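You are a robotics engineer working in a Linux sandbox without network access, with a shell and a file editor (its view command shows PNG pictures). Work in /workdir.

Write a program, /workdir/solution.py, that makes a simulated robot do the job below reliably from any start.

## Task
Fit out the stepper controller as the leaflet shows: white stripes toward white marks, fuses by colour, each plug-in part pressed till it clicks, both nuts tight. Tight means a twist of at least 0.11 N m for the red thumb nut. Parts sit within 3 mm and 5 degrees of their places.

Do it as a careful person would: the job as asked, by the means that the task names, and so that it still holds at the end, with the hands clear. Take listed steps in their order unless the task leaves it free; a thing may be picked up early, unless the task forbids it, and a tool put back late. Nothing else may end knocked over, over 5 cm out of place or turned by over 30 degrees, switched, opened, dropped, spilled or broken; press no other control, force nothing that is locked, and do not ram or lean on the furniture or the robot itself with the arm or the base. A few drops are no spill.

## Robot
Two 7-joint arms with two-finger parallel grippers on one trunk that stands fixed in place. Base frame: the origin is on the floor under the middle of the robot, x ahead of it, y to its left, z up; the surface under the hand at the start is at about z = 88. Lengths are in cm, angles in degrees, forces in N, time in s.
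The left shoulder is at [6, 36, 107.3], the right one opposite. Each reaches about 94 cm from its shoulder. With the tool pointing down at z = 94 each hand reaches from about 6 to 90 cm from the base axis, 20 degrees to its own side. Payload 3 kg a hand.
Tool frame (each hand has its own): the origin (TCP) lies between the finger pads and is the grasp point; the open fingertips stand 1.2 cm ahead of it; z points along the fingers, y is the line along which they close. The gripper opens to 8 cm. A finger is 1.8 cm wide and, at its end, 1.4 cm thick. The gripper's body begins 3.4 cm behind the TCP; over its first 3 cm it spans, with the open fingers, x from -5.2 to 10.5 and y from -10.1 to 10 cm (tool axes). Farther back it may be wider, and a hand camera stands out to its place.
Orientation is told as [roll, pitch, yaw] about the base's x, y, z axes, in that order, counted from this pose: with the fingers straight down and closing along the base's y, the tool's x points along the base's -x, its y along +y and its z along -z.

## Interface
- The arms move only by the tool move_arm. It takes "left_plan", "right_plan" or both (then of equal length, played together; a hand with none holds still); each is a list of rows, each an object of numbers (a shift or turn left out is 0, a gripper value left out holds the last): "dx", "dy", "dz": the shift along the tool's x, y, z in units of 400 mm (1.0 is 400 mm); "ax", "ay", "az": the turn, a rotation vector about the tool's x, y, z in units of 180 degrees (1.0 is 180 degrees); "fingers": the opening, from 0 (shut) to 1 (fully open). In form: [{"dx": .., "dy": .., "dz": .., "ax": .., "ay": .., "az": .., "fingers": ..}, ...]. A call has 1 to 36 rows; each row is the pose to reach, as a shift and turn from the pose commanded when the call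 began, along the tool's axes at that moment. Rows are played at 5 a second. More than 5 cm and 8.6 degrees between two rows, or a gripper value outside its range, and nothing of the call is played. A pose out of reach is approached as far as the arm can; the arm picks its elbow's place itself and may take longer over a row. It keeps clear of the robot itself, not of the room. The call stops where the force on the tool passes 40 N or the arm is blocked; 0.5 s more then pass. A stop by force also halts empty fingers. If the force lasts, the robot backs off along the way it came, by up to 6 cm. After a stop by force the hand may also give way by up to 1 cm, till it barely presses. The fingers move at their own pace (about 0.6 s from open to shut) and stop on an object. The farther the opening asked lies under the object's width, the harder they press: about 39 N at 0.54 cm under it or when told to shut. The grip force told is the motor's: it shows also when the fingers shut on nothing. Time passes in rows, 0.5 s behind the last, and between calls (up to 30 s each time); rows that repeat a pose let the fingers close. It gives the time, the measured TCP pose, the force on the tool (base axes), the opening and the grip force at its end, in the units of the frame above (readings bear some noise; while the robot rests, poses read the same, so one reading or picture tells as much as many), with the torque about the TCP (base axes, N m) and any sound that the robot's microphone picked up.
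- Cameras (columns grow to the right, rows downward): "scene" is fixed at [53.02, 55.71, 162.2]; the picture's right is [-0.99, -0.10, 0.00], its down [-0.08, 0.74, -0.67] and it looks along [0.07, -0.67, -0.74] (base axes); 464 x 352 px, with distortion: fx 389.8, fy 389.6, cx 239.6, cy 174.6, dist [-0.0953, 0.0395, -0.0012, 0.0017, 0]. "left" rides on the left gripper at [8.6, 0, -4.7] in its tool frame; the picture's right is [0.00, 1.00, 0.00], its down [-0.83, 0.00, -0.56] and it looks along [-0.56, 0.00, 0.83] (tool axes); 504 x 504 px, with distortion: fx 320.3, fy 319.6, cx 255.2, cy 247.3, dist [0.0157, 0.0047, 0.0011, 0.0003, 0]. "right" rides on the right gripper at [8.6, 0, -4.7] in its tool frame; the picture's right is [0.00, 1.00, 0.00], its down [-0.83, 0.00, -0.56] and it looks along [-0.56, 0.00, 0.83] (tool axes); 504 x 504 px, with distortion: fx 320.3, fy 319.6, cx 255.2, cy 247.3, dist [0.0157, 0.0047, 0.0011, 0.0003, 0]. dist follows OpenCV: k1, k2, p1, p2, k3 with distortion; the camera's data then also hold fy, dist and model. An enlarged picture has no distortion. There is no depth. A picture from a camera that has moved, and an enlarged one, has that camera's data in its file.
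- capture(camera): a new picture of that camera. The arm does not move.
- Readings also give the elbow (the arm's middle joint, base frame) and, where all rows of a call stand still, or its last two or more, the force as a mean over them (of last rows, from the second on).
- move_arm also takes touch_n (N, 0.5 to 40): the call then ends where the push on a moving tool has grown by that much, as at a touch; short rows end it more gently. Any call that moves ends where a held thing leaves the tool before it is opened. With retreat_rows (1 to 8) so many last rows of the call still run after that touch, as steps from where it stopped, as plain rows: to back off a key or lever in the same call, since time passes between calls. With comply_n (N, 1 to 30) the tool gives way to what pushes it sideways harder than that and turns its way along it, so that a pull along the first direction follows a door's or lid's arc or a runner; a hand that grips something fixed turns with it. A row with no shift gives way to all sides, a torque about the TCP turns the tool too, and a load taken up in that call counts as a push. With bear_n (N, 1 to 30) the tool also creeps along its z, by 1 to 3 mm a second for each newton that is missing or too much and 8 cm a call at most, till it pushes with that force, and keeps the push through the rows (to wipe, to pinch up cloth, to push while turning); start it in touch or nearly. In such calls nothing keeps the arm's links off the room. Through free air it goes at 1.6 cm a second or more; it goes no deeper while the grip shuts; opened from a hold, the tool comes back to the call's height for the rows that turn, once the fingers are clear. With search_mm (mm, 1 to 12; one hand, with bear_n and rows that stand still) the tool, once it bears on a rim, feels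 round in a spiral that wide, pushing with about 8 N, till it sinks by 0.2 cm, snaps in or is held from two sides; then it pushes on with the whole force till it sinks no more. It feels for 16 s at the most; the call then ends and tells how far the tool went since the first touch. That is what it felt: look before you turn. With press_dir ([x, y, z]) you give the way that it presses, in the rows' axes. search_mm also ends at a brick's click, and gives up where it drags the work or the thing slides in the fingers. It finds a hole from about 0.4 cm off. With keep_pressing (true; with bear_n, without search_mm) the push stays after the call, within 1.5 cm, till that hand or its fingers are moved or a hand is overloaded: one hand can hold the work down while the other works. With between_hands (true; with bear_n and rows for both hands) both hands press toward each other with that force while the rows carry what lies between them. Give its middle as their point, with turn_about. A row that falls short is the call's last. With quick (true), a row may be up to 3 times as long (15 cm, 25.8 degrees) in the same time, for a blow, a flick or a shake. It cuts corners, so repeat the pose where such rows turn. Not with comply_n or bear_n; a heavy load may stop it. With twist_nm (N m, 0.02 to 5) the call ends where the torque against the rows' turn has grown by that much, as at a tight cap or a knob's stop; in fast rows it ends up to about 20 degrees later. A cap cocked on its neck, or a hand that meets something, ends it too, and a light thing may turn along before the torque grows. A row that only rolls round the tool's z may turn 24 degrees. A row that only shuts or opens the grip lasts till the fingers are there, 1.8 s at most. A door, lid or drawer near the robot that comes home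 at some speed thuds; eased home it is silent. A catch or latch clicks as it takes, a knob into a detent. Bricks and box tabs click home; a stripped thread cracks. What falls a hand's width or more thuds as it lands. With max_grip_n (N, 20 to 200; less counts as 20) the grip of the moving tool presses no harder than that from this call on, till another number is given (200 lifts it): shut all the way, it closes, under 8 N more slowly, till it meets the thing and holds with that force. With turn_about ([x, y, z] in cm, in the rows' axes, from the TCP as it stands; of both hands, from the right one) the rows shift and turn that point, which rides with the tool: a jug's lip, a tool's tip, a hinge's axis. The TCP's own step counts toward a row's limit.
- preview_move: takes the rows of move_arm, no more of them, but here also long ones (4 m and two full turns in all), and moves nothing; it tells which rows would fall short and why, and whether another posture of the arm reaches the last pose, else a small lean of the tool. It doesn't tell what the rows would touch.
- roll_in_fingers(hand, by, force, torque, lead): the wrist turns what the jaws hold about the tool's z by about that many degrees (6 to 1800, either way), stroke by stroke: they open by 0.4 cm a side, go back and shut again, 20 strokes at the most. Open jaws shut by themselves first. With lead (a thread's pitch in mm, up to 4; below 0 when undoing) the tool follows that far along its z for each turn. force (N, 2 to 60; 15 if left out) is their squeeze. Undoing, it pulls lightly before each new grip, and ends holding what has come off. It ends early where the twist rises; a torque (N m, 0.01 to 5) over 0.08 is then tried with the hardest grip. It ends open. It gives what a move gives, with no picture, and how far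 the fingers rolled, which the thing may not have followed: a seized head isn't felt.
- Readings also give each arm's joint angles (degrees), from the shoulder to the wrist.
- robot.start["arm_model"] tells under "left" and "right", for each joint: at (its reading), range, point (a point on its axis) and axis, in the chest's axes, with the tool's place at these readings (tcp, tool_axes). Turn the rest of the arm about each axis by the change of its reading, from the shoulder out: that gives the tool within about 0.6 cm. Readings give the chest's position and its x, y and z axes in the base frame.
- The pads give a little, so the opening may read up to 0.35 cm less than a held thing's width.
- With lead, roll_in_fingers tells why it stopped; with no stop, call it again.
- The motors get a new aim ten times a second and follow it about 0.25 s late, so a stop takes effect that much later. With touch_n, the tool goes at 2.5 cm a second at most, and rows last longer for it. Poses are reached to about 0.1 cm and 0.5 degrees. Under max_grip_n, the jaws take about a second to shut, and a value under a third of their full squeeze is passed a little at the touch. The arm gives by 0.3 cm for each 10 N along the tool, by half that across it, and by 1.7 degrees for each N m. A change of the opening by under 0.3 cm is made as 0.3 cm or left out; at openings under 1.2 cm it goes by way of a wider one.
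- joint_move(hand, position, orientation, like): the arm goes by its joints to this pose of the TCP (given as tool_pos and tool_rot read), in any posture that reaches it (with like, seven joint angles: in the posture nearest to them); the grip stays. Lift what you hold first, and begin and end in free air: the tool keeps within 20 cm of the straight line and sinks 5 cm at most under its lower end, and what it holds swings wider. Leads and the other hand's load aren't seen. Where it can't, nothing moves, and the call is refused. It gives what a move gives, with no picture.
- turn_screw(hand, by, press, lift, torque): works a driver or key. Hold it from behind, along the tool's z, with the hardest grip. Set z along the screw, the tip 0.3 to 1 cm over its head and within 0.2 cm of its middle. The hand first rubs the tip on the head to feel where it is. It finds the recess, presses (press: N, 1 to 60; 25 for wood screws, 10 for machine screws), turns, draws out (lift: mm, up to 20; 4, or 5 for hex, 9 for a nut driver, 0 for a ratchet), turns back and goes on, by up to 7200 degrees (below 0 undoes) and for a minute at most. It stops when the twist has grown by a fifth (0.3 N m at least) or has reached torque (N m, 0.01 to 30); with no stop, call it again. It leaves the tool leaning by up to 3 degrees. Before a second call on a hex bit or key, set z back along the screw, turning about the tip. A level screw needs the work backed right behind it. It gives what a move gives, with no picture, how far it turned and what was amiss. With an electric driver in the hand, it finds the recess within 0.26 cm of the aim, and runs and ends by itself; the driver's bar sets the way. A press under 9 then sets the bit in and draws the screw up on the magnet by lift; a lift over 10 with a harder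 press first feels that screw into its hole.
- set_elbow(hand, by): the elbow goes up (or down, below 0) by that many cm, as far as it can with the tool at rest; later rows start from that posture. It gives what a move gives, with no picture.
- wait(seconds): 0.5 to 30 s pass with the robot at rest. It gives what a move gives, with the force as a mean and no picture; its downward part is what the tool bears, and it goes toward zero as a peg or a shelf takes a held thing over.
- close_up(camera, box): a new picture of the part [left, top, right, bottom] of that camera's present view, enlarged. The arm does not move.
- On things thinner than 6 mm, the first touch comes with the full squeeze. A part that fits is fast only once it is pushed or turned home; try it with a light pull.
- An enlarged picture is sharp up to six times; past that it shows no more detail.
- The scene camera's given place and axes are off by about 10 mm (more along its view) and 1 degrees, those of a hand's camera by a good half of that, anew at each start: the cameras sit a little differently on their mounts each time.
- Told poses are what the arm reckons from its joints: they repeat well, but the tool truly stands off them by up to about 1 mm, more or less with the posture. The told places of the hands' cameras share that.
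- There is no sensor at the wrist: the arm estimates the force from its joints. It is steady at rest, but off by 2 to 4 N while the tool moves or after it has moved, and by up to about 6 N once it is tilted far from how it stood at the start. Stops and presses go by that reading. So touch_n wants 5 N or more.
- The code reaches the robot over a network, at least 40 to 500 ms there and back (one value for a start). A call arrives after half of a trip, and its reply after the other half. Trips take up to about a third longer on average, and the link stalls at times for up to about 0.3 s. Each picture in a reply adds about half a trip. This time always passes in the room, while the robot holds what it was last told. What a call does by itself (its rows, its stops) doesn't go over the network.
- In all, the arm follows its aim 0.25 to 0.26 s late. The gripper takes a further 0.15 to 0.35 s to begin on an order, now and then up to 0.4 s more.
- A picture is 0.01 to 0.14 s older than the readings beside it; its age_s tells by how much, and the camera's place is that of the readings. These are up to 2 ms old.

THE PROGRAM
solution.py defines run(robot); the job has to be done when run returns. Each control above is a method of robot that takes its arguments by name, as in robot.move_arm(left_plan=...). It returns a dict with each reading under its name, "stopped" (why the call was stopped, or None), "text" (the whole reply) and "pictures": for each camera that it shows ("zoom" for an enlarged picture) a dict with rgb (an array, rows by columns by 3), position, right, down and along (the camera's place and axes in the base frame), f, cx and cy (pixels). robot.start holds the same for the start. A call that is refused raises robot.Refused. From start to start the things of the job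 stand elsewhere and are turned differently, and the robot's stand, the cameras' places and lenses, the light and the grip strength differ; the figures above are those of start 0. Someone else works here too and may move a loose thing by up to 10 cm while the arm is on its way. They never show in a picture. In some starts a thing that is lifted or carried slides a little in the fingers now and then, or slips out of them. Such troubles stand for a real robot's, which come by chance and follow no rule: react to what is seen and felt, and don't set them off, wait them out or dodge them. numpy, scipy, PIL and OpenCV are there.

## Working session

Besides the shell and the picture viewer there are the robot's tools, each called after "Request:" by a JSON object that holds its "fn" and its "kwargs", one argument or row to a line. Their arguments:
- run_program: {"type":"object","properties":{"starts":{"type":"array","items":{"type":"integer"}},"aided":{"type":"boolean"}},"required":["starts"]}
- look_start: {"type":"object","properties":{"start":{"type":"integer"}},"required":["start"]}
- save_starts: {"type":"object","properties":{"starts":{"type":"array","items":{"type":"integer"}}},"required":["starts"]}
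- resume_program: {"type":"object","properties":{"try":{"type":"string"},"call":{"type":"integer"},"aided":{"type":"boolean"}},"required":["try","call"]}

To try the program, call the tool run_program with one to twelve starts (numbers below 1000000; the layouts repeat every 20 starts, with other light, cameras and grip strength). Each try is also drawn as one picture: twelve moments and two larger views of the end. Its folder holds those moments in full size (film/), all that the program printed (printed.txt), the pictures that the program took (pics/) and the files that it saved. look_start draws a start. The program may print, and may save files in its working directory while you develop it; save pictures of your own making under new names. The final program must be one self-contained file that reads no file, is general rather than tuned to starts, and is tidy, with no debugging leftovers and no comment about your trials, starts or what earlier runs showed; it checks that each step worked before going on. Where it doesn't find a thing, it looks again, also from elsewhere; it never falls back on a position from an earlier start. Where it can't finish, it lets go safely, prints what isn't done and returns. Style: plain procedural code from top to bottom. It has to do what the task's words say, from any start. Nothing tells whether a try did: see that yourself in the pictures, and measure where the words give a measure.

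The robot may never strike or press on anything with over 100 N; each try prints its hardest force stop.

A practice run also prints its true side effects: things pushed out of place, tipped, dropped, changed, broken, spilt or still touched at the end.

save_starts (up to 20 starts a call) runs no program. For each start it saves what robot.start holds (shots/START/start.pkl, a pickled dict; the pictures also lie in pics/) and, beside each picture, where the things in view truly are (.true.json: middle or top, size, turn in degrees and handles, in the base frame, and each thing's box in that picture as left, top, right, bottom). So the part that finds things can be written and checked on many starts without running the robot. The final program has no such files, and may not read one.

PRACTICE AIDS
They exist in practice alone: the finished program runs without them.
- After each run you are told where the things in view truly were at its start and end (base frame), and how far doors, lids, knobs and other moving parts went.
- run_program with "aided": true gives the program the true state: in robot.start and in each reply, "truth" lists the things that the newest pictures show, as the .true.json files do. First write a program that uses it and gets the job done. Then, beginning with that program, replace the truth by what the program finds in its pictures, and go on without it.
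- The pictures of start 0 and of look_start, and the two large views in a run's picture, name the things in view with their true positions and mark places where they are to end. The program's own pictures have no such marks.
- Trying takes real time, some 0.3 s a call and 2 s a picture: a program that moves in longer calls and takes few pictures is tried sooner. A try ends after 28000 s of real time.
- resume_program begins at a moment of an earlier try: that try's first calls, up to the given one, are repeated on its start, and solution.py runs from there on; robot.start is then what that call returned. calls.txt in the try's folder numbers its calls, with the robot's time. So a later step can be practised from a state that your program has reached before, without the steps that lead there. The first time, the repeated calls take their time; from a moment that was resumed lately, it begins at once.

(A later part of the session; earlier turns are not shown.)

Request:
{"fn": "run_program", "kwargs": {
  "starts": [21,25,26,27,28,29,30,32]
}}

```text
start 21: the program ran to its end; ended at 837 s after 324 calls; force stops 0; side effects: none; picture: runs/017_start21/film.png
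truly, at the start (base frame, cm): controller base middle [69.1, -0.9, 94.6], turned -89.0 degrees; white pillar middle [73.6, 21.8, 91.9], turned -89.0 degrees; white pillar middle [74.4, -23.4, 91.9], turned -89.0 degrees; fan bridge middle [80.1, -0.7, 91.9], turned -89.0 degrees; purple motor driver middle [64.1, 12.4, 91.4], turned -89.0 degrees; green terminal block middle [68.7, 12.5, 91.4], turned -89.0 degrees; purple motor driver middle [64.0, 17.0, 91.4], turned 1.0 degrees; green terminal block middle [68.6, 17.1, 91.4], turned -89.0 degrees; purple motor driver middle [63.9, 21.6, 91.4], turned -89.0 degrees; green terminal block middle [68.5, 21.7, 91.4], turned 1.0 degrees; purple motor driver middle [63.8, 26.2, 91.4], turned -179.0 degrees; green terminal block middle [68.4, 26.3, 91.4], turned -89.0 degrees; red fuse middle [64.6, -18.9, 91.4], turned -89.0 degrees; blue fuse middle [64.7, -23.5, 91.4], turned -89.0 degrees; yellow fuse middle [64.5, -14.3, 91.4], turned -89.0 degrees; orange relay middle [69.1, -14.3, 91.5], turned -89.0 degrees
truly, at the end (base frame, cm): controller base middle [69.2, -0.8, 94.6], turned -90.0 degrees; white pillar middle [69.4, 7.2, 95.7], turned -90.0 degrees; white pillar middle [69.5, -8.7, 95.7], turned -90.0 degrees; fan bridge middle [69.5, -0.7, 97.9], turned -90.0 degrees; purple motor driver middle [69.4, -5.9, 95.3], turned -90.0 degrees; green terminal block middle [73.5, -5.9, 95.3], turned -90.0 degrees; purple motor driver middle [69.4, -2.5, 95.3], turned -90.0 degrees; green terminal block middle [73.5, -2.5, 95.3], turned -90.0 degrees; purple motor driver middle [69.4, 0.9, 95.3], turned -90.0 degrees; green terminal block middle [73.5, 0.9, 95.3], turned -90.0 degrees; purple motor driver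 middle [69.4, 4.3, 95.3], turned -90.0 degrees; green terminal block middle [73.5, 4.3, 95.3], turned -91.0 degrees; red fuse middle [65.2, 6.6, 95.3], turned -91.0 degrees; blue fuse middle [65.2, 3.7, 95.3], turned -90.0 degrees; yellow fuse middle [65.2, 0.7, 95.3], turned -91.0 degrees; orange relay middle [65.2, -2.6, 95.4], turned -91.0 degrees
(-0.02,0.05,-0.01|0.0,2.0,-0.1)  board 0.63 (-0.05,0.11,0.02|0.2,0.0,-1.0)
    c252 move r bear_n=6 [ 4.83 -3.88  2.97] h=0.54 F [-2.4, -1.7, 6.3] Tz -0.04 w 1.84 | 
    c253 move r bear_n=18 [ 4.84 -3.89  2.72] h=0.29 F [-4.1, -1.3, 17.7] Tz -0.04 w 1.84 | 
    c254 move r bear_n=30 [ 4.84 -3.9   2.43] h=-0.00 F [-2.7, -2.6, 30.1] Tz 0.02 w 1.84 |  heard: snap
== pillar [8.  0.3] call 256 t=913
  plan right hold (0.00,0.00,3.00|0.0,0.0,0.0) from (22.56,4.94,-3.75|-0.0,0.0,180.0) to (7.96,0.27,0.00|0.0,0.0,179.0)
[v063] m pillar 0.78 (22.60,5.14,-3.75|-0.0,0.0,180.0)
[v064] held 0.72 (-0.00,0.05,-0.02|-0.1,-0.0,-0.0) 0.73 (0.04,0.05,-0.04|-0.2,-0.0,-0.0)  board 0.58 (-0.07,0.16,0.01|0.2,0.0,-0.9)
    c267 move r bear_n=5 [7.94 0.36 3.05] h=0.02 F [-1.7, -1.5, 5.0] Tz -0.01 w 1.28 | 
== pillar [-8.   0.3] call 269 t=952
  plan left hold (0.00,0.00,3.00|0.0,0.0,0.0) from (-22.61,4.96,-3.75|0.0,-0.0,0.0) to (-8.07,0.59,0.00|0.0,0.0,-0.9)
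[v065] m pillar 0.81 (-22.61,5.01,-3.76|0.0,-0.0,0.0)
[v066] held 0.74 (-0.02,0.01,-0.00|-0.0,0.0,0.0) 0.74 (-0.03,0.01,0.01|-0.0,-0.1,0.0)  board 0.36 (-0.08,0.13,0.01|0.0,-0.0,-0.9)
    c281 move l bear_n=5 [-8.07  0.57  3.01] h=0.00 F [0.7, -0.2, 4.2] Tz 0.24 w 1.28 | 
== bridge [0.  0.3] call 283 t=990
  plan right hold (3.40,-0.45,1.82|3.9,3.9,-89.9) from (-0.08,11.06,-2.96|0.0,0.0,-0.0) to (-0.08,0.43,3.00|0.0,0.0,-0.9)
[v067] m bridge 0.60 (-0.11,11.11,-2.96|0.0,0.0,0.1)
[v068] held 0.49 (0.06,0.04,-0.01|-0.0,0.1,-0.1) 0.53 (0.06,0.05,-0.01|-0.0,0.5,-0.2)  board 0.42 (-0.07,0.12,0.02|-0.0,0.0,-0.8)
    c295 move r bear_n=5 [3.26 0.05 4.94] h=0.08 F [0.2, -0.3, 3.8] Tz -0.05 w 2.92 | 
== nut [-8.   0.3] call 297 t=1039
  plan right hold (0.00,0.00,1.60|0.0,0.0,0.0) from (22.62,0.12,-3.75|0.0,0.0,180.0) to (-8.07,0.53,3.30|0.0,0.0,179.2)
[v069] m nut 0.94 (22.64,0.09,-3.75|-0.0,0.0,180.0)
[v070] held 0.53 (0.06,0.01,0.03|0.0,-0.0,0.0) 0.83 (0.02,0.05,0.09|-0.1,-0.0,-0.0) SLID board 0.48 (-0.11,-0.02,0.00|0.1,-0.0,-0.7)
    c308 move r bear_n=5 [-8.11  0.4   5.31] h=0.50 F [0.2, -0.3, 4.7] Tz -0.13 w 1.48 | 
== nut [8.  0.3] call 310 t=1075
  plan right hold (0.00,0.00,1.60|0.0,0.0,0.0) from (27.22,0.13,-3.76|0.0,0.0,180.0) to (7.89,0.18,3.30|0.0,0.0,179.3)
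[v071] m nut 0.95 (27.26,0.14,-3.76|-0.0,0.0,180.0)
[v072] held 0.78 (-0.02,0.05,-0.03|-0.0,0.0,-0.0) 0.78 (0.00,0.05,-0.04|-0.0,0.2,-0.0)  board 0.55 (-0.13,0.15,0.02|0.2,-0.0,-1.1)
    c321 move r bear_n=5 [7.91 0.3  5.43] h=0.49 F [-0.8, 0.1, 5.2] Tz 0.03 w 1.48 |

start 25: the program ran to its end; ended at 836 s after 324 calls; force stops 0; side effects: none; picture: runs/017_start25/film.png
truly, at the start (base frame, cm): controller base middle [66.5, 2.0, 94.6], turned -90.0 degrees; white pillar middle [71.6, 24.6, 91.9], turned -90.0 degrees; white pillar middle [71.2, -20.6, 91.9], turned -90.0 degrees; fan bridge middle [77.5, 2.0, 91.9], turned -90.0 degrees; purple motor driver middle [61.8, 15.5, 91.4], turned -90.0 degrees; green terminal block middle [66.4, 15.4, 91.4], turned -90.0 degrees; purple motor driver middle [61.9, 20.1, 91.4], turned 0.0 degrees; green terminal block middle [66.5, 20.0, 91.4], turned -90.0 degrees; purple motor driver middle [61.9, 24.7, 91.4], turned -90.0 degrees; green terminal block middle [66.5, 24.6, 91.4], turned 0.0 degrees; purple motor driver middle [62.0, 29.3, 91.4], turned 180.0 degrees; green terminal block middle [66.6, 29.2, 91.4], turned -90.0 degrees; red fuse middle [61.6, -15.9, 91.4], turned -90.0 degrees; blue fuse middle [61.6, -20.5, 91.4], turned -90.0 degrees; yellow fuse middle [61.6, -11.3, 91.4], turned -90.0 degrees; orange relay middle [66.2, -11.4, 91.5], turned -90.0 degrees
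truly, at the end (base frame, cm): controller base middle [66.3, 2.1, 94.6], turned -89.0 degrees; white pillar middle [66.3, 10.1, 95.7], turned -89.0 degrees; white pillar middle [66.6, -5.9, 95.7], turned -89.0 degrees; fan bridge middle [66.4, 2.1, 97.9], turned -89.0 degrees; purple motor driver middle [66.6, -3.0, 95.3], turned -89.0 degrees; green terminal block middle [70.7, -2.9, 95.3], turned -89.0 degrees; purple motor driver middle [66.5, 0.4, 95.3], turned -89.0 degrees; green terminal block middle [70.6, 0.5, 95.3], turned -89.0 degrees; purple motor driver middle [66.4, 3.8, 95.3], turned -89.0 degrees; green terminal block middle [70.5, 3.9, 95.3], turned -89.0 degrees; purple motor driver middle [66.4, 7.2, 95.3], turned -89.0 degrees; green terminal block middle [70.5, 7.3, 95.3], turned -89.0 degrees; red fuse middle [62.1, 9.5, 95.3], turned -90.0 degrees; blue fuse middle [62.2, 6.5, 95.3], turned -89.0 degrees; yellow fuse middle [62.2, 3.4, 95.3], turned -89.0 degrees; orange relay middle [62.3, 0.2, 95.4], turned -89.0 degrees
from (22.58,4.95,-3.75|-0.0,0.0,180.0) to (7.95,0.28,0.00|-0.0,-0.0,-178.3)
[v054] m pillar 0.80 (22.63,4.98,-3.76|-0.0,0.0,180.0)
[v055] held 0.67 (-0.01,-0.01,-0.01|0.0,0.0,-0.0) 0.67 (0.01,-0.01,-0.02|0.1,0.0,-0.0)  board 0.59 (-0.07,-0.24,0.02|-0.1,0.0,1.7)
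    c266 move r bear_n=5 [7.91 0.28 3.09] h=0.07 F [-2.7, -1.2, 4.9] Tz -0.09 w 1.31 | 
== pillar [-8.   0.3] call 268 t=939
  plan left hold (0.00,0.00,3.00|0.0,0.0,0.0) from (-22.59,4.98,-3.75|0.0,0.0,0.0) to (-8.08,-0.17,0.00|0.0,0.0,1.7)
[v056] m pillar 0.82 (-22.60,4.97,-3.75|0.0,0.0,0.0)
[v057] held 0.71 (0.01,-0.02,-0.00|0.0,0.0,-0.0) 0.71 (0.02,-0.03,-0.01|0.0,0.2,-0.0)  board 0.33 (-0.04,-0.29,0.05|0.1,-0.0,1.7)
    c280 move l bear_n=5 [-8.07 -0.24  3.1 ] h=0.05 F [-0.6, 2.1, 5.9] Tz 0.1 w 1.31 | 
== bridge [0.  0.3] call 282 t=980
  plan left hold (3.40,0.10,1.82|-3.9,3.9,89.9) from (-0.01,11.04,-2.95|0.0,-0.0,-180.0) to (-0.05,0.01,3.00|-0.0,-0.0,-178.3)
[v058] m bridge 0.49 (0.01,11.11,-2.94|-0.0,0.0,179.9)
[v059] held 0.45 (-0.04,-0.01,-0.00|0.2,0.0,0.0) 0.45 (-0.04,-0.02,-0.00|0.3,0.0,0.2)  board 0.17 (-0.05,-0.28,-0.03|0.1,0.1,1.6)
    c293 move l bear_n=5 [-3.36 -0.22  4.84] h=0.04 F [0.3, 1.1, 3.4] Tz 0.05 w 2.91 | 
== nut [-8.   0.3] call 295 t=1019
  plan right hold (0.00,0.00,1.60|0.0,0.0,0.0) from (22.58,-0.10,-3.76|0.0,0.0,180.0) to (-8.05,-0.20,3.30|-0.0,-0.0,-178.4)
[v060] m nut 0.94 (22.63,-0.08,-3.76|-0.0,0.0,180.0)
[v061] held 0.72 (0.01,-0.02,-0.02|-0.0,0.0,-0.0) 0.73 (0.07,-0.01,-0.06|-0.0,0.1,-0.0)  board 0.49 (-0.07,-0.27,-0.01|0.1,-0.0,1.7)
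    c306 move r touch_n=7 [-8.15 -0.2   6.  ] h=1.09 F [-2.8, -1.7, 1.4] Tz -0.03 w 1.5 | stopped in row 2 (right hand): the force on the tool changed by as much as was asked
    c307 move r bear_n=5 [-8.1  -0.2   5.95] h=1.04 F [-5.5, -5.0, 5.5] Tz -0.07 w 1.5 | 
    c308 move r bear_n=10 search_mm=3 [-8.07 -0.23  5.41] h=0.50 F [-2.8, -1.5, 4.0] Tz -0.06 w 1.5 | stopped in row 3 (right hand): it sank and bears again, or is held from two sides the right tool went since the first touch: [-0.05, -0.04, -0.53]
== nut [8.  0.3] call 310 t=1064
  plan right hold (0.00,0.00,1.60|0.0,0.0,0.0) from (27.16,-0.11,-3.75|0.0,0.0,180.0) to (7.91,0.27,3.30|-0.0,-0.0,-178.3)
[v062] m nut 0.95 (27.25,-0.07,-3.75|-0.0,0.0,180.0)
[v063] held 0.73 (-0.01,-0.02,-0.01|-0.0,-0.0,-0.0) 0.74 (0.01,-0.01,-0.02|-0.0,-0.1,-0.0)  board 0.54 (-0.08,-0.25,0.01|0.0,-0.0,1.5)
    c321 move r bear_n=5 [7.95 0.23 5.39] h=0.47 F [-1.7, -0.7, 5.7] Tz 0.07 w 1.5 |

start 26: the program ran to its end; ended at 840 s after 346 calls; force stops 1, the hardest at 42 N; side effects: none; picture: runs/017_start26/film.png
truly, at the start (base frame, cm): controller base middle [69.2, -12.0, 94.6], turned -91.0 degrees; white pillar middle [74.3, 10.5, 91.9], turned -91.0 degrees; white pillar middle [73.8, -34.7, 91.9], turned -91.0 degrees; fan bridge middle [80.2, -12.1, 91.9], turned -91.0 degrees; purple motor driver middle [64.5, 1.5, 91.4], turned -91.0 degrees; green terminal block middle [69.1, 1.4, 91.4], turned -91.0 degrees; purple motor driver middle [64.6, 6.1, 91.4], turned -1.0 degrees; green terminal block middle [69.2, 6.0, 91.4], turned -91.0 degrees; purple motor driver middle [64.7, 10.7, 91.4], turned -91.0 degrees; green terminal block middle [69.3, 10.6, 91.4], turned -1.0 degrees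; purple motor driver middle [64.7, 15.3, 91.4], turned 179.0 degrees; green terminal block middle [69.3, 15.2, 91.4], turned -91.0 degrees; red fuse middle [64.2, -29.9, 91.4], turned -91.0 degrees; blue fuse middle [64.1, -34.5, 91.4], turned -91.0 degrees; yellow fuse middle [64.2, -25.3, 91.4], turned -91.0 degrees; orange relay middle [68.8, -25.4, 91.5], turned -91.0 degrees
truly, at the end (base frame, cm): controller base middle [68.9, -12.0, 94.6], turned -89.0 degrees; white pillar middle [69.0, -4.0, 95.7], turned -89.0 degrees; white pillar middle [69.3, -20.0, 95.7], turned -89.0 degrees; fan bridge middle [69.1, -12.0, 97.9], turned -89.0 degrees; purple motor driver middle [69.2, -17.1, 95.3], turned -89.0 degrees; green terminal block middle [73.3, -17.0, 95.3], turned -89.0 degrees; purple motor driver middle [69.1, -13.7, 95.3], turned -89.0 degrees; green terminal block middle [73.2, -13.6, 95.3], turned -89.0 degrees; purple motor driver middle [69.1, -10.3, 95.3], turned -89.0 degrees; green terminal block middle [73.2, -10.2, 95.3], turned -89.0 degrees; purple motor driver middle [69.0, -6.9, 95.3], turned -89.0 degrees; green terminal block middle [73.1, -6.8, 95.3], turned -90.0 degrees; red fuse middle [64.8, -4.6, 95.3], turned -89.0 degrees; blue fuse middle [64.9, -7.6, 95.3], turned -90.0 degrees; yellow fuse middle [64.9, -10.6, 95.3], turned -90.0 degrees; orange relay middle [64.9, -13.9, 95.4], turned -89.0 degrees
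.1) 0.79 (0.10,0.03,0.03|0.0,2.1,-0.1)  board 0.53 (0.00,-0.31,0.01|0.1,-0.1,1.5)
    c274 move r bear_n=6 [ 5.17 -4.04  3.02] h=0.63 F [-1.5, 0.6, 5.5] Tz -0.1 w 1.85 | 
    c275 move r bear_n=18 [ 5.2  -4.07  2.77] h=0.38 F [-3.7, 0.4, 17.7] Tz -0.07 w 1.85 | 
    c276 move r bear_n=30 [ 5.18 -4.1   2.42] h=0.03 F [-1.5, 2.1, 31.0] Tz -0.04 w 1.85 |  heard: snap
== pillar [8.  0.3] call 278 t=962
  plan right hold (0.00,0.00,3.00|0.0,0.0,0.0) from (22.58,4.98,-3.75|-0.0,0.0,180.0) to (7.99,0.19,0.00|-0.0,-0.0,-178.5)
[v057] m pillar 0.84 (22.61,4.96,-3.76|-0.0,0.0,180.0)
[v058] held 0.65 (-0.01,0.04,0.00|0.1,0.0,0.0) 0.68 (-0.04,0.03,0.02|0.1,0.1,0.0)  board 0.60 (0.03,-0.28,0.02|-0.1,-0.0,1.6)
    c289 move r bear_n=5 [8.03 0.33 3.02] h=-0.00 F [0.5, 1.8, 3.8] Tz -0.15 w 1.31 | 
== pillar [-8.   0.3] call 291 t=993
  plan left hold (0.00,0.00,3.00|0.0,0.0,0.0) from (-22.61,4.91,-3.75|0.0,-0.0,-0.0) to (-7.98,-0.21,0.00|0.0,0.0,1.6)
[v059] m pillar 0.89 (-22.67,4.94,-3.75|0.0,-0.0,-0.0)
[v060] held 0.71 (-0.02,0.03,-0.03|-0.0,-0.0,0.0) 0.73 (0.04,0.02,-0.07|-0.0,-0.1,-0.0)  board 0.44 (-0.02,-0.29,0.01|0.1,-0.0,1.7)
    c303 move l bear_n=5 [-8.07 -0.25  3.12] h=0.09 F [0.3, 2.9, 6.1] Tz 0.04 w 1.31 | 
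== bridge [0.  0.3] call 305 t=1029
  plan right hold (3.40,0.00,1.75|-0.0,-0.0,-90.0) from (0.00,11.05,-2.95|0.0,0.0,0.1) to (-0.03,0.01,3.00|0.0,0.0,1.7)
[v061] m bridge 0.47 (0.01,11.16,-2.95|0.0,-0.0,0.1)
[v062] held 0.57 (0.06,0.02,-0.02|-0.1,0.0,-0.0) 0.59 (0.08,0.03,-0.03|-0.2,0.3,-0.2)  board 0.31 (0.01,-0.27,-0.00|0.2,0.1,1.7)
    c317 move r bear_n=5 [3.37 0.17 4.76] h=0.00 F [-0.6, 0.9, 4.8] Tz 0.02 w 2.92 | 
== nut [-8.   0.3] call 319 t=1073
  plan right hold (0.00,0.00,1.60|0.0,0.0,0.0) from (22.57,-0.08,-3.75|-0.0,0.0,180.0) to (-7.99,-0.21,3.30|-0.0,-0.0,-178.3)
[v063] m nut 0.95 (22.63,-0.10,-3.76|-0.0,0.0,180.0)
[v064] held 0.63 (-0.01,0.03,-0.02|-0.0,0.0,0.0) 0.63 (0.07,0.03,-0.08|-0.0,0.0,0.0)  board 0.49 (-0.00,-0.31,0.03|0.1,-0.0,1.8)
    c330 move r bear_n=5 [-8.   -0.17  5.43] h=0.49 F [-1.6, 1.2, 4.3] Tz -0.04 w 1.5 | 
== nut [8.  0.3] call 332 t=1108
  plan right hold (0.00,0.00,1.60|0.0,0.0,0.0) from (27.17,-0.08,-3.75|0.0,0.0,180.0) to (7.98,0.24,3.30|-0.0,-0.0,-178.2)
[v065] m nut 0.94 (27.25,-0.08,-3.75|0.0,0.0,180.0)
[v066] held 0.67 (0.01,0.04,-0.00|0.0,0.0,-0.0) 0.67 (0.05,0.04,-0.03|0.0,0.0,0.0)  board 0.51 (-0.01,-0.25,-0.00|0.1,-0.1,1.4)
    c343 move r bear_n=5 [8.   0.32 5.37] h=0.45 F [-0.3, 1.2, 5.5] Tz 0.0 w 1.5 |

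start 27: the program ran to its end; ended at 834 s after 347 calls; force stops 1, the hardest at 40 N; side effects: none; picture: runs/017_start27/film.png
truly, at the start (base frame, cm): controller base middle [63.3, -9.0, 94.6], turned -90.0 degrees; white pillar middle [68.3, 13.6, 91.9], turned -90.0 degrees; white pillar middle [68.1, -31.6, 91.9], turned -90.0 degrees; fan bridge middle [74.3, -9.0, 91.9], turned -90.0 degrees; purple motor driver middle [58.6, 4.4, 91.4], turned -90.0 degrees; green terminal block middle [63.2, 4.4, 91.4], turned -90.0 degrees; purple motor driver middle [58.6, 9.0, 91.4], turned 0.0 degrees; green terminal block middle [63.2, 9.0, 91.4], turned -90.0 degrees; purple motor driver middle [58.7, 13.6, 91.4], turned -90.0 degrees; green terminal block middle [63.3, 13.6, 91.4], turned 0.0 degrees; purple motor driver middle [58.7, 18.2, 91.4], turned 180.0 degrees; green terminal block middle [63.3, 18.2, 91.4], turned -90.0 degrees; red fuse middle [58.4, -27.0, 91.4], turned -90.0 degrees; blue fuse middle [58.4, -31.6, 91.4], turned -90.0 degrees; yellow fuse middle [58.5, -22.4, 91.4], turned -90.0 degrees; orange relay middle [63.1, -22.4, 91.5], turned -90.0 degrees
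truly, at the end (base frame, cm): controller base middle [63.2, -8.8, 94.6], turned -88.0 degrees; white pillar middle [63.2, -0.8, 95.7], turned -89.0 degrees; white pillar middle [63.6, -16.8, 95.7], turned -88.0 degrees; fan bridge middle [63.4, -8.8, 98.0], turned -89.0 degrees; purple motor driver middle [63.5, -13.9, 95.3], turned -88.0 degrees; green terminal block middle [67.6, -13.8, 95.3], turned -88.0 degrees; purple motor driver middle [63.2, -3.7, 95.3], turned -89.0 degrees; green terminal block middle [67.5, -10.4, 95.3], turned -89.0 degrees; purple motor driver middle [63.4, -10.5, 95.3], turned -89.0 degrees; green terminal block middle [67.4, -7.0, 95.3], turned -89.0 degrees; purple motor driver middle [63.3, -7.1, 95.3], turned -89.0 degrees; green terminal block middle [67.3, -3.6, 95.3], turned -88.0 degrees; red fuse middle [59.0, -1.5, 95.3], turned -88.0 degrees; blue fuse middle [59.1, -4.6, 95.3], turned -88.0 degrees; yellow fuse middle [59.1, -7.5, 95.3], turned -88.0 degrees; orange relay middle [59.2, -10.8, 95.4], turned -88.0 degrees
,0.00,3.00|0.0,0.0,0.0) from (22.58,4.82,-3.75|0.0,0.0,180.0) to (7.96,0.36,0.00|-0.0,-0.0,-179.0)
[v066] m pillar 0.84 (22.62,4.84,-3.76|0.0,0.0,180.0)
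[v067] held 0.65 (-0.00,-0.02,0.00|0.0,0.0,0.0) 0.66 (0.01,-0.02,-0.00|0.1,0.3,-0.0)  board 0.57 (-0.00,-0.09,0.03|-0.1,-0.0,1.1)
    c289 move r bear_n=5 [7.99 0.36 3.03] h=0.00 F [-0.4, 0.0, 4.8] Tz 0.1 w 1.3 | 
== pillar [-8.   0.3] call 291 t=905
  plan left hold (0.00,0.00,3.00|0.0,0.0,0.0) from (-22.62,4.87,-3.75|0.0,0.0,0.0) to (-8.01,0.05,0.00|0.0,0.0,1.1)
[v068] m pillar 0.85 (-22.68,4.92,-3.75|0.0,0.0,0.0)
[v069] held 0.71 (-0.02,0.01,-0.01|0.0,0.0,0.0) 0.74 (0.02,0.01,-0.04|-0.0,0.6,0.0)  board 0.22 (-0.01,-0.08,0.01|0.1,0.0,1.2)
    c302 move l touch_n=7 [-8.02  0.08  7.35] h=4.32 F [0.2, -1.0, 0.7] Tz -0.06 w 1.3 | stopped in row 1 (left hand): the force on the tool changed by as much as was asked
    c303 move l bear_n=5 [-8.01  0.11  5.9 ] h=2.87 F [0.5, -0.5, 0.5] Tz -0.13 w 1.3 | 
    c304 move l bear_n=10 search_mm=3 [-8.17 -0.15  3.08] h=0.05 F [-2.8, -0.2, 1.8] Tz 0.05 w 1.3 | stopped in row 3 (left hand): it sank and bears again, or is held from two sides the left tool went since the first touch: [-0.21, 0.13, 0.0]
== bridge [0.  0.3] call 306 t=948
  plan right hold (3.40,0.00,1.75|-0.0,-0.0,-90.0) from (0.05,11.08,-2.96|-0.0,-0.0,-0.0) to (-0.01,0.22,3.00|0.0,0.0,1.2)
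[v070] m bridge 0.52 (0.01,11.10,-2.95|0.0,-0.0,0.1)
[v071] held 0.55 (-0.03,-0.03,-0.02|-0.2,0.0,0.1) 0.58 (-0.03,-0.02,-0.03|-0.3,0.1,-0.1)  board 0.33 (-0.13,-0.20,0.02|-0.1,-0.0,2.0)
    c318 move r bear_n=5 [3.23 0.27 4.9 ] h=0.11 F [-1.8, -0.8, 4.6] Tz 0.01 w 2.92 | 
== nut [-8.   0.3] call 320 t=990
  plan right hold (0.00,0.00,1.60|0.0,0.0,0.0) from (22.59,-0.22,-3.75|0.0,0.0,180.0) to (-8.14,-0.18,3.30|-0.0,-0.0,-178.0)
[v072] m nut 0.95 (22.60,-0.21,-3.75|-0.0,-0.0,180.0)
[v073] held 0.70 (0.04,-0.01,0.00|-0.0,0.0,0.0) 0.68 (0.10,-0.01,-0.04|-0.0,-0.0,-0.0)  board 0.43 (-0.15,-0.09,0.01|0.1,-0.0,2.0)
    c331 move r bear_n=5 [-8.03 -0.11  5.41] h=0.50 F [-2.7, 0.3, 4.1] Tz 0.02 w 1.5 | 
== nut [8.  0.3] call 333 t=1019
  plan right hold (0.00,0.00,1.60|0.0,0.0,0.0) from (27.18,-0.21,-3.75|0.0,-0.0,180.0) to (7.83,0.49,3.30|-0.0,-0.0,-178.0)
[v074] m nut 0.96 (27.23,-0.25,-3.75|-0.0,-0.0,180.0)
[v075] held 0.74 (-0.03,-0.01,-0.03|-0.0,0.0,-0.0) 0.71 (0.03,-0.01,-0.08|-0.0,-0.2,-0.0)  board 0.49 (-0.13,-0.16,0.03|0.0,-0.1,1.8)
    c344 move r bear_n=5 [7.85 0.37 5.48] h=0.52 F [-3.0, -3.2, 5.2] Tz 0.06 w 1.5 |

start 28: the program ran to its end; ended at 777 s after 315 calls; force stops 0; side effects: none; picture: runs/017_start28/film.png
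truly, at the start (base frame, cm): controller base middle [62.3, 1.3, 94.6], turned -86.0 degrees; white pillar middle [65.7, 24.1, 91.9], turned -86.0 degrees; white pillar middle [68.6, -21.0, 91.9], turned -86.0 degrees; fan bridge middle [73.3, 2.0, 91.9], turned -86.0 degrees; purple motor driver middle [56.6, 14.3, 91.4], turned -86.0 degrees; green terminal block middle [61.2, 14.6, 91.4], turned -86.0 degrees; purple motor driver middle [56.3, 18.9, 91.4], turned 4.0 degrees; green terminal block middle [60.9, 19.2, 91.4], turned -86.0 degrees; purple motor driver middle [56.0, 23.5, 91.4], turned -86.0 degrees; green terminal block middle [60.6, 23.8, 91.4], turned 4.0 degrees; purple motor driver middle [55.7, 28.1, 91.4], turned -176.0 degrees; green terminal block middle [60.3, 28.4, 91.4], turned -86.0 degrees; red fuse middle [58.6, -17.0, 91.4], turned -86.0 degrees; blue fuse middle [58.9, -21.6, 91.4], turned -86.0 degrees; yellow fuse middle [58.4, -12.4, 91.4], turned -86.0 degrees; orange relay middle [62.9, -12.1, 91.5], turned -86.0 degrees
truly, at the end (base frame, cm): controller base middle [62.2, 1.2, 94.6], turned -86.0 degrees; white pillar middle [61.8, 9.2, 95.7], turned -86.0 degrees; white pillar middle [63.0, -6.7, 95.7], turned -85.0 degrees; fan bridge middle [62.3, 1.2, 98.0], turned -86.0 degrees; purple motor driver middle [62.7, -3.8, 95.3], turned -87.0 degrees; green terminal block middle [66.8, -3.5, 95.3], turned -86.0 degrees; purple motor driver middle [62.5, -0.4, 95.3], turned -86.0 degrees; green terminal block middle [66.6, -0.2, 95.3], turned -86.0 degrees; purple motor driver middle [62.3, 2.9, 95.3], turned -87.0 degrees; green terminal block middle [66.3, 3.2, 95.3], turned -86.0 degrees; purple motor driver middle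 [62.0, 6.3, 95.3], turned -87.0 degrees; green terminal block middle [66.1, 6.6, 95.3], turned -86.0 degrees; red fuse middle [57.7, 8.4, 95.3], turned -88.0 degrees; yellow fuse middle [58.1, 2.3, 95.3], turned -87.0 degrees; orange relay middle [58.3, -0.8, 95.4], turned -86.0 degrees; orange relay middle [58.5, -4.0, 95.4], turned -87.0 degrees
ear_n=18 [ 5.05 -3.96  2.84] h=0.38 F [-3.1, -1.9, 18.2] Tz -0.02 w 1.86 | 
    c245 move r bear_n=30 [ 5.03 -3.95  2.51] h=0.05 F [-3.9, -2.4, 30.8] Tz -0.01 w 1.86 |  heard: snap
== pillar [8.  0.3] call 247 t=852
  plan right hold (0.00,0.00,3.00|0.0,0.0,0.0) from (22.59,5.04,-3.75|-0.0,0.0,180.0) to (8.00,0.26,0.00|-0.0,-0.0,-179.5)
[v054] m pillar 0.78 (22.59,5.03,-3.75|-0.0,0.0,180.0)
[v055] held 0.67 (-0.03,0.02,-0.01|-0.1,0.1,-0.0) 0.67 (-0.03,0.03,-0.02|-0.2,0.5,-0.0)  board 0.60 (-0.00,-0.09,0.01|-0.1,0.0,0.5)
    c258 move r bear_n=5 [8.   0.35 3.04] h=0.01 F [-1.1, -1.2, 5.4] Tz -0.03 w 1.3 | 
== pillar [-8.   0.3] call 260 t=879
  plan left hold (0.00,0.00,3.00|0.0,0.0,0.0) from (-22.59,4.78,-3.75|-0.0,-0.0,0.0) to (-8.01,0.15,0.00|0.0,0.0,0.5)
[v056] m pillar 0.85 (-22.62,4.88,-3.75|-0.0,-0.0,0.0)
[v057] held 0.69 (0.02,0.04,0.02|-0.1,0.0,-0.0) 0.72 (-0.01,0.05,0.05|-0.3,0.2,0.0)  board 0.44 (0.03,-0.12,0.04|-0.1,-0.0,0.5)
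    c272 move l bear_n=5 [-7.98  0.13  3.01] h=-0.00 F [-1.5, 2.1, 5.4] Tz 0.2 w 1.3 | 
== bridge [0.  0.3] call 274 t=914
  plan left hold (3.40,0.00,1.75|0.0,0.0,90.0) from (-0.05,11.05,-2.95|0.0,-0.0,-179.9) to (0.03,0.18,3.00|-0.0,-0.0,-179.5)
[v058] m bridge 0.58 (-0.05,11.11,-2.94|0.0,-0.0,-179.9)
[v059] held 0.53 (0.02,0.05,-0.00|-0.1,-0.0,-0.1) 0.57 (0.03,0.06,-0.01|-0.1,-0.2,-0.1)  board 0.25 (0.04,-0.11,0.03|0.2,0.0,0.6)
    c285 move l bear_n=5 [-3.31  0.15  4.92] h=0.14 F [0.7, 1.4, 3.0] Tz 0.18 w 2.9 | 
== nut [-8.   0.3] call 287 t=953
  plan right hold (0.00,0.00,1.60|0.0,0.0,0.0) from (22.59,-0.01,-3.75|0.0,0.0,180.0) to (-7.96,0.11,3.30|-0.0,-0.0,-179.4)
[v060] m nut 0.93 (22.61,-0.02,-3.75|-0.0,0.0,180.0)
[v061] held 0.74 (0.02,0.03,0.01|-0.0,0.0,0.0) 0.73 (0.03,0.02,0.01|-0.0,0.3,0.0)  board 0.56 (-0.01,-0.14,0.01|0.0,-0.0,0.5)
    c298 move r touch_n=7 [-8.03  0.13  5.89] h=0.99 F [-0.4, 0.3, 0.2] Tz -0.05 w 1.51 | stopped in row 3 (right hand): the force on the tool changed by as much as was asked
    c299 move r bear_n=5 [-8.03  0.12  5.37] h=0.47 F [-3.6, -2.8, 5.0] Tz 0.06 w 1.51 | 
== nut [8.  0.3] call 301 t=986
  plan right hold (0.00,0.00,1.60|0.0,0.0,0.0) from (27.19,-0.00,-3.75|0.0,0.0,180.0) to (7.98,0.22,3.30|-0.0,-0.0,-179.5)
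[v062] m nut 0.95 (27.20,0.01,-3.75|-0.0,0.0,180.0)
[v063] held 0.75 (-0.00,0.02,0.00|-0.0,-0.0,0.0) 0.75 (-0.02,0.02,0.02|-0.0,0.0,0.0)  board 0.58 (-0.05,-0.08,-0.00|-0.1,-0.0,0.4)
    c312 move r bear_n=5 [7.96 0.27 5.34] h=0.44 F [-0.6, -0.1, 4.1] Tz 0.28 w 1.51 |

start 29: the program ran to its end; ended at 754 s after 318 calls; force stops 0; side effects: none; picture: runs/017_start29/film.png
truly, at the start (base frame, cm): controller base middle [67.9, 9.3, 94.6], turned -90.0 degrees; white pillar middle [72.9, 31.9, 91.9], turned -90.0 degrees; white pillar middle [72.6, -13.3, 91.9], turned -90.0 degrees; fan bridge middle [78.9, 9.2, 91.9], turned -90.0 degrees; purple motor driver middle [63.2, 22.7, 91.4], turned -90.0 degrees; green terminal block middle [67.8, 22.7, 91.4], turned -90.0 degrees; purple motor driver middle [63.2, 27.3, 91.4], turned 0.0 degrees; green terminal block middle [67.8, 27.3, 91.4], turned -90.0 degrees; purple motor driver middle [63.3, 31.9, 91.4], turned -90.0 degrees; green terminal block middle [67.9, 31.9, 91.4], turned 0.0 degrees; purple motor driver middle [63.3, 36.5, 91.4], turned 180.0 degrees; green terminal block middle [67.9, 36.5, 91.4], turned -90.0 degrees; red fuse middle [63.0, -8.7, 91.4], turned -90.0 degrees; blue fuse middle [63.0, -13.3, 91.4], turned -90.0 degrees; yellow fuse middle [63.0, -4.1, 91.4], turned -90.0 degrees; orange relay middle [67.6, -4.1, 91.5], turned -90.0 degrees
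truly, at the end (base frame, cm): controller base middle [67.9, 9.3, 94.6], turned -90.0 degrees; white pillar middle [68.1, 17.3, 95.7], turned -90.0 degrees; white pillar middle [68.0, 1.3, 95.7], turned -90.0 degrees; fan bridge middle [68.1, 9.4, 97.9], turned -90.0 degrees; purple motor driver middle [68.1, 4.2, 95.3], turned -90.0 degrees; green terminal block middle [72.2, 4.2, 95.3], turned -91.0 degrees; purple motor driver middle [68.1, 7.6, 95.3], turned -90.0 degrees; green terminal block middle [72.2, 7.6, 95.3], turned -90.0 degrees; purple motor driver middle [68.1, 11.0, 95.3], turned -91.0 degrees; green terminal block middle [72.2, 11.0, 95.3], turned -90.0 degrees; purple motor driver middle [68.1, 14.4, 95.3], turned -90.0 degrees; green terminal block middle [72.2, 14.4, 95.3], turned -90.0 degrees; red fuse middle [63.9, 16.7, 95.3], turned -90.0 degrees; blue fuse middle [63.9, 13.7, 95.3], turned -90.0 degrees; yellow fuse middle [63.9, 10.7, 95.3], turned -91.0 degrees; orange relay middle [63.9, 7.5, 95.4], turned -90.0 degrees
0,-0.04|0.0,1.6,-0.1)  board 0.62 (0.01,0.00,0.01|0.0,-0.0,0.2)
    c246 move r bear_n=6 [ 5.03 -3.88  2.97] h=0.54 F [-1.8, -1.8, 5.7] Tz 0.09 w 1.86 | 
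    c247 move r bear_n=18 [ 5.04 -3.91  2.62] h=0.19 F [-0.9, -4.2, 18.3] Tz 0.11 w 1.86 | 
    c248 move r bear_n=30 [ 5.04 -3.92  2.46] h=0.03 F [-1.8, -4.2, 31.7] Tz 0.03 w 1.86 |  heard: snap
== pillar [8.  0.3] call 250 t=806
  plan right hold (0.00,0.00,3.00|0.0,0.0,0.0) from (22.58,5.07,-3.75|-0.0,0.0,180.0) to (8.01,0.33,0.00|-0.0,-0.0,-179.8)
[v054] m pillar 0.79 (22.61,5.09,-3.75|-0.0,0.0,180.0)
[v055] held 0.36 (-0.04,-0.01,-0.01|-0.0,0.0,-0.0) 0.65 (-0.04,0.00,-0.09|-0.2,-0.5,-0.0) SLID board 0.57 (-0.02,0.02,0.03|-0.1,0.0,0.1)
    c261 move r bear_n=5 [7.92 0.33 3.17] h=0.05 F [-1.4, -0.9, 5.0] Tz -0.07 w 1.31 | 
== pillar [-8.   0.3] call 263 t=837
  plan left hold (0.00,0.00,3.00|0.0,0.0,0.0) from (-22.59,4.87,-3.75|0.0,-0.0,0.0) to (-8.03,0.31,0.00|0.0,0.0,0.1)
[v056] m pillar 0.81 (-22.63,4.87,-3.76|0.0,-0.0,0.0)
[v057] held 0.70 (-0.05,0.00,-0.04|-0.0,-0.0,0.0) 0.71 (-0.05,0.01,-0.05|-0.2,-0.3,0.0)  board 0.38 (-0.00,-0.04,0.05|-0.0,-0.1,0.1)
    c275 move l bear_n=5 [-7.97  0.25  3.1 ] h=0.02 F [-1.3, -0.3, 4.6] Tz 0.09 w 1.31 | 
== bridge [0.  0.3] call 277 t=869
  plan left hold (3.40,0.00,1.75|0.0,0.0,90.0) from (-0.04,11.09,-2.95|-0.0,-0.0,-180.0) to (-0.01,0.26,3.00|-0.0,-0.0,-179.9)
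[v058] m bridge 0.52 (-0.05,11.12,-2.96|-0.0,-0.0,-180.0)
[v059] held 0.54 (0.06,0.01,-0.01|-0.0,-0.0,0.1) 0.53 (0.07,0.02,-0.02|-0.0,-0.1,0.1)  board 0.18 (-0.01,-0.04,0.05|-0.1,0.0,0.1)
    c288 move l bear_n=5 [-3.45  0.37  4.78] h=-0.02 F [-1.9, 0.8, 6.0] Tz 0.01 w 2.93 | 
== nut [-8.   0.3] call 290 t=909
  plan left hold (0.00,0.00,1.60|0.0,0.0,0.0) from (22.58,0.02,-3.75|-0.0,0.0,0.0) to (-8.01,0.24,3.30|0.0,0.0,0.1)
[v060] m nut 0.92 (22.53,0.03,-3.75|-0.0,0.0,0.0)
[v061] held 0.70 (0.02,0.01,0.00|-0.0,0.0,-0.0) 0.70 (0.04,0.01,-0.01|-0.0,-0.0,-0.0)  board 0.26 (0.00,-0.03,-0.00|-0.1,0.0,0.2)
    c301 move l bear_n=5 [-8.02  0.22  5.38] h=0.48 F [-1.3, 1.3, 5.9] Tz 0.03 w 1.5 | 
== nut [8.  0.3] call 303 t=943
  plan right hold (0.00,0.00,1.60|0.0,0.0,0.0) from (27.17,0.03,-3.75|0.0,0.0,180.0) to (8.00,0.29,3.30|-0.0,-0.0,-179.8)
[v062] m nut 0.95 (27.21,0.04,-3.76|0.0,0.0,180.0)
[v063] held 0.71 (-0.02,0.00,-0.02|-0.0,-0.0,0.0) 0.71 (-0.00,0.01,-0.03|-0.1,-0.2,0.0)  board 0.59 (-0.04,-0.00,0.00|0.1,-0.0,0.2)
    c315 move r bear_n=5 [7.97 0.36 5.38] h=0.46 F [0.0, -2.2, 4.6] Tz -0.08 w 1.5 |

start 30: the program ran to its end; ended at 775 s after 323 calls; force stops 0; side effects: none; picture: runs/017_start30/film.png
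truly, at the start (base frame, cm): controller base middle [68.6, 1.3, 94.6], turned -86.0 degrees; white pillar middle [72.0, 24.2, 91.9], turned -86.0 degrees; white pillar middle [74.8, -20.9, 91.9], turned -86.0 degrees; fan bridge middle [79.5, 2.0, 91.9], turned -86.0 degrees; purple motor driver middle [62.9, 14.4, 91.4], turned -86.0 degrees; green terminal block middle [67.5, 14.7, 91.4], turned -86.0 degrees; purple motor driver middle [62.6, 19.0, 91.4], turned 4.0 degrees; green terminal block middle [67.2, 19.3, 91.4], turned -86.0 degrees; purple motor driver middle [62.4, 23.6, 91.4], turned -86.0 degrees; green terminal block middle [66.9, 23.9, 91.4], turned 4.0 degrees; purple motor driver middle [62.1, 28.2, 91.4], turned -176.0 degrees; green terminal block middle [66.7, 28.5, 91.4], turned -86.0 degrees; red fuse middle [64.9, -16.9, 91.4], turned -86.0 degrees; blue fuse middle [65.2, -21.5, 91.4], turned -86.0 degrees; yellow fuse middle [64.6, -12.3, 91.4], turned -86.0 degrees; orange relay middle [69.2, -12.0, 91.5], turned -86.0 degrees
truly, at the end (base frame, cm): controller base middle [68.5, 1.4, 94.6], turned -87.0 degrees; white pillar middle [68.3, 9.4, 95.7], turned -86.0 degrees; white pillar middle [69.2, -6.6, 95.7], turned -87.0 degrees; fan bridge middle [68.8, 1.4, 97.9], turned -87.0 degrees; purple motor driver middle [69.0, -3.7, 95.3], turned -87.0 degrees; green terminal block middle [73.1, -3.4, 95.3], turned -87.0 degrees; purple motor driver middle [68.8, -0.3, 95.3], turned -87.0 degrees; green terminal block middle [72.9, 0.0, 95.3], turned -87.0 degrees; purple motor driver middle [68.6, 3.1, 95.3], turned -87.0 degrees; green terminal block middle [72.7, 3.3, 95.3], turned -87.0 degrees; purple motor driver middle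 [68.4, 6.5, 95.3], turned -86.0 degrees; green terminal block middle [72.5, 6.7, 95.3], turned -86.0 degrees; red fuse middle [64.1, 8.5, 95.3], turned -86.0 degrees; blue fuse middle [64.3, 5.5, 95.3], turned -86.0 degrees; yellow fuse middle [64.4, 2.5, 95.3], turned -87.0 degrees; orange relay middle [64.6, -0.7, 95.4], turned -87.0 degrees
,-0.02,0.01|0.0,2.2,-0.2)  board 0.57 (-0.03,-0.00,-0.00|-0.0,-0.1,-0.3)
    c251 move r bear_n=6 [ 4.96 -3.96  3.01] h=0.61 F [-0.9, -1.3, 5.2] Tz 0.2 w 1.82 | 
    c252 move r bear_n=18 [ 4.97 -3.96  2.87] h=0.47 F [-1.7, -1.9, 18.5] Tz 0.18 w 1.82 | 
    c253 move r bear_n=30 [ 4.97 -3.99  2.41] h=0.01 F [-0.5, -1.1, 28.5] Tz 0.25 w 1.82 |  heard: snap
== pillar [8.  0.3] call 255 t=866
  plan right hold (0.00,0.00,3.00|0.0,0.0,0.0) from (22.60,5.02,-3.76|0.0,0.0,180.0) to (7.97,0.25,0.00|0.0,0.0,179.7)
[v054] m pillar 0.84 (22.56,5.03,-3.76|0.0,0.0,180.0)
[v055] held 0.68 (-0.01,-0.02,0.00|-0.0,0.0,0.0) 0.68 (-0.03,-0.02,0.02|-0.1,-0.0,0.0)  board 0.58 (-0.06,0.02,0.03|-0.1,-0.1,-0.4)
    c266 move r bear_n=5 [7.92 0.25 3.07] h=0.03 F [0.5, -1.7, 4.8] Tz 0.4 w 1.29 | 
== pillar [-8.   0.3] call 268 t=896
  plan left hold (0.00,0.00,3.00|0.0,0.0,0.0) from (-22.61,4.97,-3.75|0.0,0.0,0.0) to (-8.05,0.37,0.00|0.0,0.0,-0.4)
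[v056] m pillar 0.80 (-22.63,4.98,-3.76|0.0,0.0,0.0)
[v057] held 0.73 (-0.01,-0.01,-0.00|0.0,0.0,0.0) 0.73 (-0.01,-0.02,-0.00|0.1,-0.0,0.0)  board 0.37 (-0.00,-0.02,0.02|0.1,-0.0,-0.3)
    c280 move l bear_n=5 [-8.02  0.34  3.03] h=0.01 F [-2.4, 2.8, 5.3] Tz 0.07 w 1.29 | 
== bridge [0.  0.3] call 282 t=934
  plan left hold (3.40,0.10,1.82|-3.9,3.9,89.9) from (0.01,11.07,-2.95|-0.0,0.0,-179.9) to (-0.00,0.28,3.00|0.0,0.0,179.7)
[v058] m bridge 0.46 (-0.01,11.10,-2.96|0.0,-0.0,179.8)
[v059] held 0.46 (-0.01,-0.01,-0.06|0.0,0.1,0.2) 0.47 (0.00,-0.01,-0.07|0.1,0.4,0.2)  board 0.25 (-0.07,-0.05,0.03|-0.1,0.0,-0.3)
    c293 move l bear_n=5 [-3.45  0.21  4.91] h=-0.00 F [-0.9, 2.0, 5.5] Tz -0.12 w 2.89 | 
== nut [-8.   0.3] call 295 t=973
  plan right hold (0.00,0.00,1.60|0.0,0.0,0.0) from (22.59,-0.04,-3.76|0.0,0.0,180.0) to (-8.07,0.30,3.30|0.0,0.0,179.7)
[v060] m nut 0.95 (22.59,-0.04,-3.76|0.0,0.0,180.0)
[v061] held 0.67 (0.03,-0.03,0.01|-0.0,0.0,0.0) 0.69 (0.06,-0.03,-0.01|-0.0,0.4,0.0)  board 0.50 (-0.06,-0.04,0.03|0.0,-0.0,-0.3)
    c307 move r bear_n=5 [-8.06  0.21  5.36] h=0.44 F [-0.5, -1.6, 6.2] Tz 0.16 w 1.48 | 
== nut [8.  0.3] call 309 t=1008
  plan right hold (0.00,0.00,1.60|0.0,0.0,0.0) from (27.19,-0.04,-3.76|0.0,0.0,180.0) to (7.94,0.22,3.30|0.0,0.0,179.7)
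[v062] m nut 0.95 (27.20,-0.01,-3.76|0.0,0.0,180.0)
[v063] held 0.68 (-0.03,-0.02,-0.03|-0.0,-0.0,-0.0) 0.69 (0.03,-0.02,-0.06|-0.0,-0.1,-0.0)  board 0.48 (-0.08,-0.01,0.03|-0.1,-0.1,-0.2)
    c320 move r bear_n=5 [7.92 0.26 5.46] h=0.50 F [0.5, 0.1, 4.4] Tz 0.17 w 1.48 |

start 32: the program ran to its end; ended at 811 s after 339 calls; force stops 0; side effects: none; picture: runs/017_start32/film.png
truly, at the start (base frame, cm): controller base middle [62.8, -8.6, 94.6], turned -90.0 degrees; white pillar middle [67.5, 14.0, 91.9], turned -90.0 degrees; white pillar middle [67.7, -31.2, 91.9], turned -90.0 degrees; fan bridge middle [73.8, -8.6, 91.9], turned -90.0 degrees; purple motor driver middle [57.9, 4.7, 91.4], turned -90.0 degrees; green terminal block middle [62.5, 4.8, 91.4], turned -90.0 degrees; purple motor driver middle [57.9, 9.3, 91.4], turned 0.0 degrees; green terminal block middle [62.5, 9.4, 91.4], turned -90.0 degrees; purple motor driver middle [57.9, 13.9, 91.4], turned -90.0 degrees; green terminal block middle [62.5, 14.0, 91.4], turned 0.0 degrees; purple motor driver middle [57.8, 18.5, 91.4], turned -180.0 degrees; green terminal block middle [62.4, 18.6, 91.4], turned -90.0 degrees; red fuse middle [58.0, -26.7, 91.4], turned -90.0 degrees; blue fuse middle [58.1, -31.3, 91.4], turned -90.0 degrees; yellow fuse middle [58.0, -22.1, 91.4], turned -90.0 degrees; orange relay middle [62.6, -22.0, 91.5], turned -90.0 degrees
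truly, at the end (base frame, cm): controller base middle [62.6, -8.5, 94.6], turned -88.0 degrees; white pillar middle [62.6, -0.6, 95.7], turned -88.0 degrees; white pillar middle [63.1, -16.5, 95.7], turned -88.0 degrees; fan bridge middle [62.8, -8.5, 97.9], turned -88.0 degrees; purple motor driver middle [63.0, -13.6, 95.3], turned -88.0 degrees; green terminal block middle [67.1, -13.5, 95.3], turned -88.0 degrees; purple motor driver middle [62.9, -10.2, 95.3], turned -88.0 degrees; green terminal block middle [67.0, -10.1, 95.3], turned -88.0 degrees; purple motor driver middle [62.8, -6.8, 95.3], turned -88.0 degrees; green terminal block middle [66.9, -6.7, 95.3], turned -88.0 degrees; purple motor driver middle [62.6, -3.4, 95.3], turned -88.0 degrees; green terminal block middle [66.7, -3.3, 95.3], turned -88.0 degrees; red fuse middle [58.4, -1.3, 95.3], turned -88.0 degrees; orange relay middle [58.7, -10.5, 95.4], turned -89.0 degrees; orange relay middle [58.8, -13.7, 95.4], turned -88.0 degrees; processor module middle [66.1, -0.4, 95.2], turned -89.0 degrees
) 0.78 (0.11,0.02,0.02|-0.0,2.4,-0.0)  board 0.55 (-0.10,-0.14,0.02|0.1,-0.1,1.6)
    c267 move r bear_n=6 [ 5.02 -3.87  2.98] h=0.57 F [-1.2, 0.2, 5.7] Tz 0.02 w 1.86 | 
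    c268 move r bear_n=18 [ 5.04 -3.9   2.82] h=0.41 F [-2.2, -0.8, 17.1] Tz 0.01 w 1.86 | 
    c269 move r bear_n=30 [ 5.04 -3.92  2.45] h=0.04 F [-2.8, 0.2, 30.1] Tz 0.11 w 1.86 |  heard: snap
== pillar [8.  0.3] call 271 t=880
  plan right hold (0.00,0.00,3.00|0.0,0.0,0.0) from (22.56,5.09,-3.75|-0.0,0.0,180.0) to (7.89,0.38,0.00|-0.0,-0.0,-178.4)
[v058] m pillar 0.85 (22.54,5.07,-3.75|-0.0,0.0,180.0)
[v059] held 0.61 (-0.00,0.02,0.00|-0.1,0.0,0.0) 0.59 (0.01,0.02,-0.00|-0.2,0.3,0.0)  board 0.56 (-0.11,-0.07,0.04|-0.1,0.0,1.6)
    c282 move r bear_n=5 [7.85 0.49 3.03] h=-0.01 F [-4.8, -1.5, 5.6] Tz 0.06 w 1.31 | 
== pillar [-8.   0.3] call 284 t=910
  plan left hold (0.00,0.00,3.00|0.0,0.0,0.0) from (-22.59,5.03,-3.76|-0.0,-0.0,-0.0) to (-8.12,0.00,0.00|0.0,0.0,1.6)
[v060] m pillar 0.86 (-22.57,5.04,-3.76|-0.0,-0.0,-0.0)
[v061] held 0.72 (-0.02,-0.02,-0.00|-0.0,0.0,0.0) 0.73 (-0.04,-0.01,0.01|-0.1,-0.1,0.0)  board 0.34 (-0.08,-0.15,0.03|-0.0,-0.0,1.7)
    c296 move l bear_n=5 [-8.05 -0.03  3.04] h=0.01 F [-0.6, 2.1, 6.3] Tz -0.09 w 1.31 | 
== bridge [0.  0.3] call 298 t=944
  plan right hold (3.40,0.00,1.75|-0.0,-0.0,-90.0) from (-0.02,11.07,-2.95|0.0,0.0,0.0) to (-0.08,0.15,3.00|0.0,0.0,1.7)
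[v062] m bridge 0.51 (-0.04,11.14,-2.95|0.0,0.0,0.1)
[v063] held 0.52 (0.01,0.03,-0.01|0.0,0.1,-0.0) 0.54 (0.02,0.03,-0.02|0.1,0.7,0.0)  board 0.35 (-0.08,-0.14,0.03|0.1,-0.0,1.8)
    c310 move r bear_n=5 [3.25 0.23 4.8 ] h=0.00 F [-0.3, -1.0, 4.6] Tz -0.02 w 2.92 | 
== nut [-8.   0.3] call 312 t=988
  plan right hold (0.00,0.00,1.60|0.0,0.0,0.0) from (22.57,0.04,-3.76|-0.0,0.0,180.0) to (-8.08,-0.08,3.30|-0.0,-0.0,-178.2)
[v064] m nut 0.95 (22.62,-0.01,-3.76|-0.0,0.0,180.0)
[v065] held 0.70 (0.02,0.03,-0.01|0.0,0.0,-0.0) 0.70 (0.09,0.03,-0.06|0.0,-0.1,-0.0)  board 0.50 (-0.10,-0.22,0.02|0.1,-0.0,1.8)
    c323 move r bear_n=5 [-8.1  -0.14  5.41] h=0.49 F [-2.7, -0.5, 5.2] Tz 0.04 w 1.5 | 
== nut [8.  0.3] call 325 t=1019
  plan right hold (0.00,0.00,1.60|0.0,0.0,180.0) from (27.16,0.04,-3.75|-0.0,0.0,0.0) to (7.88,0.33,3.30|0.0,0.0,1.8)
[v066] m nut 0.95 (27.19,0.03,-3.75|-0.0,-0.0,0.0)
[v067] held 0.66 (-0.03,0.02,-0.03|0.0,0.0,0.0) 0.67 (0.05,0.03,-0.09|0.0,0.3,0.0)  board 0.47 (-0.11,-0.09,0.04|0.1,-0.0,1.6)
    c336 move r bear_n=5 [7.9  0.46 5.47] h=0.50 F [-2.3, -0.3, 3.9] Tz 0.05 w 1.52 |
```

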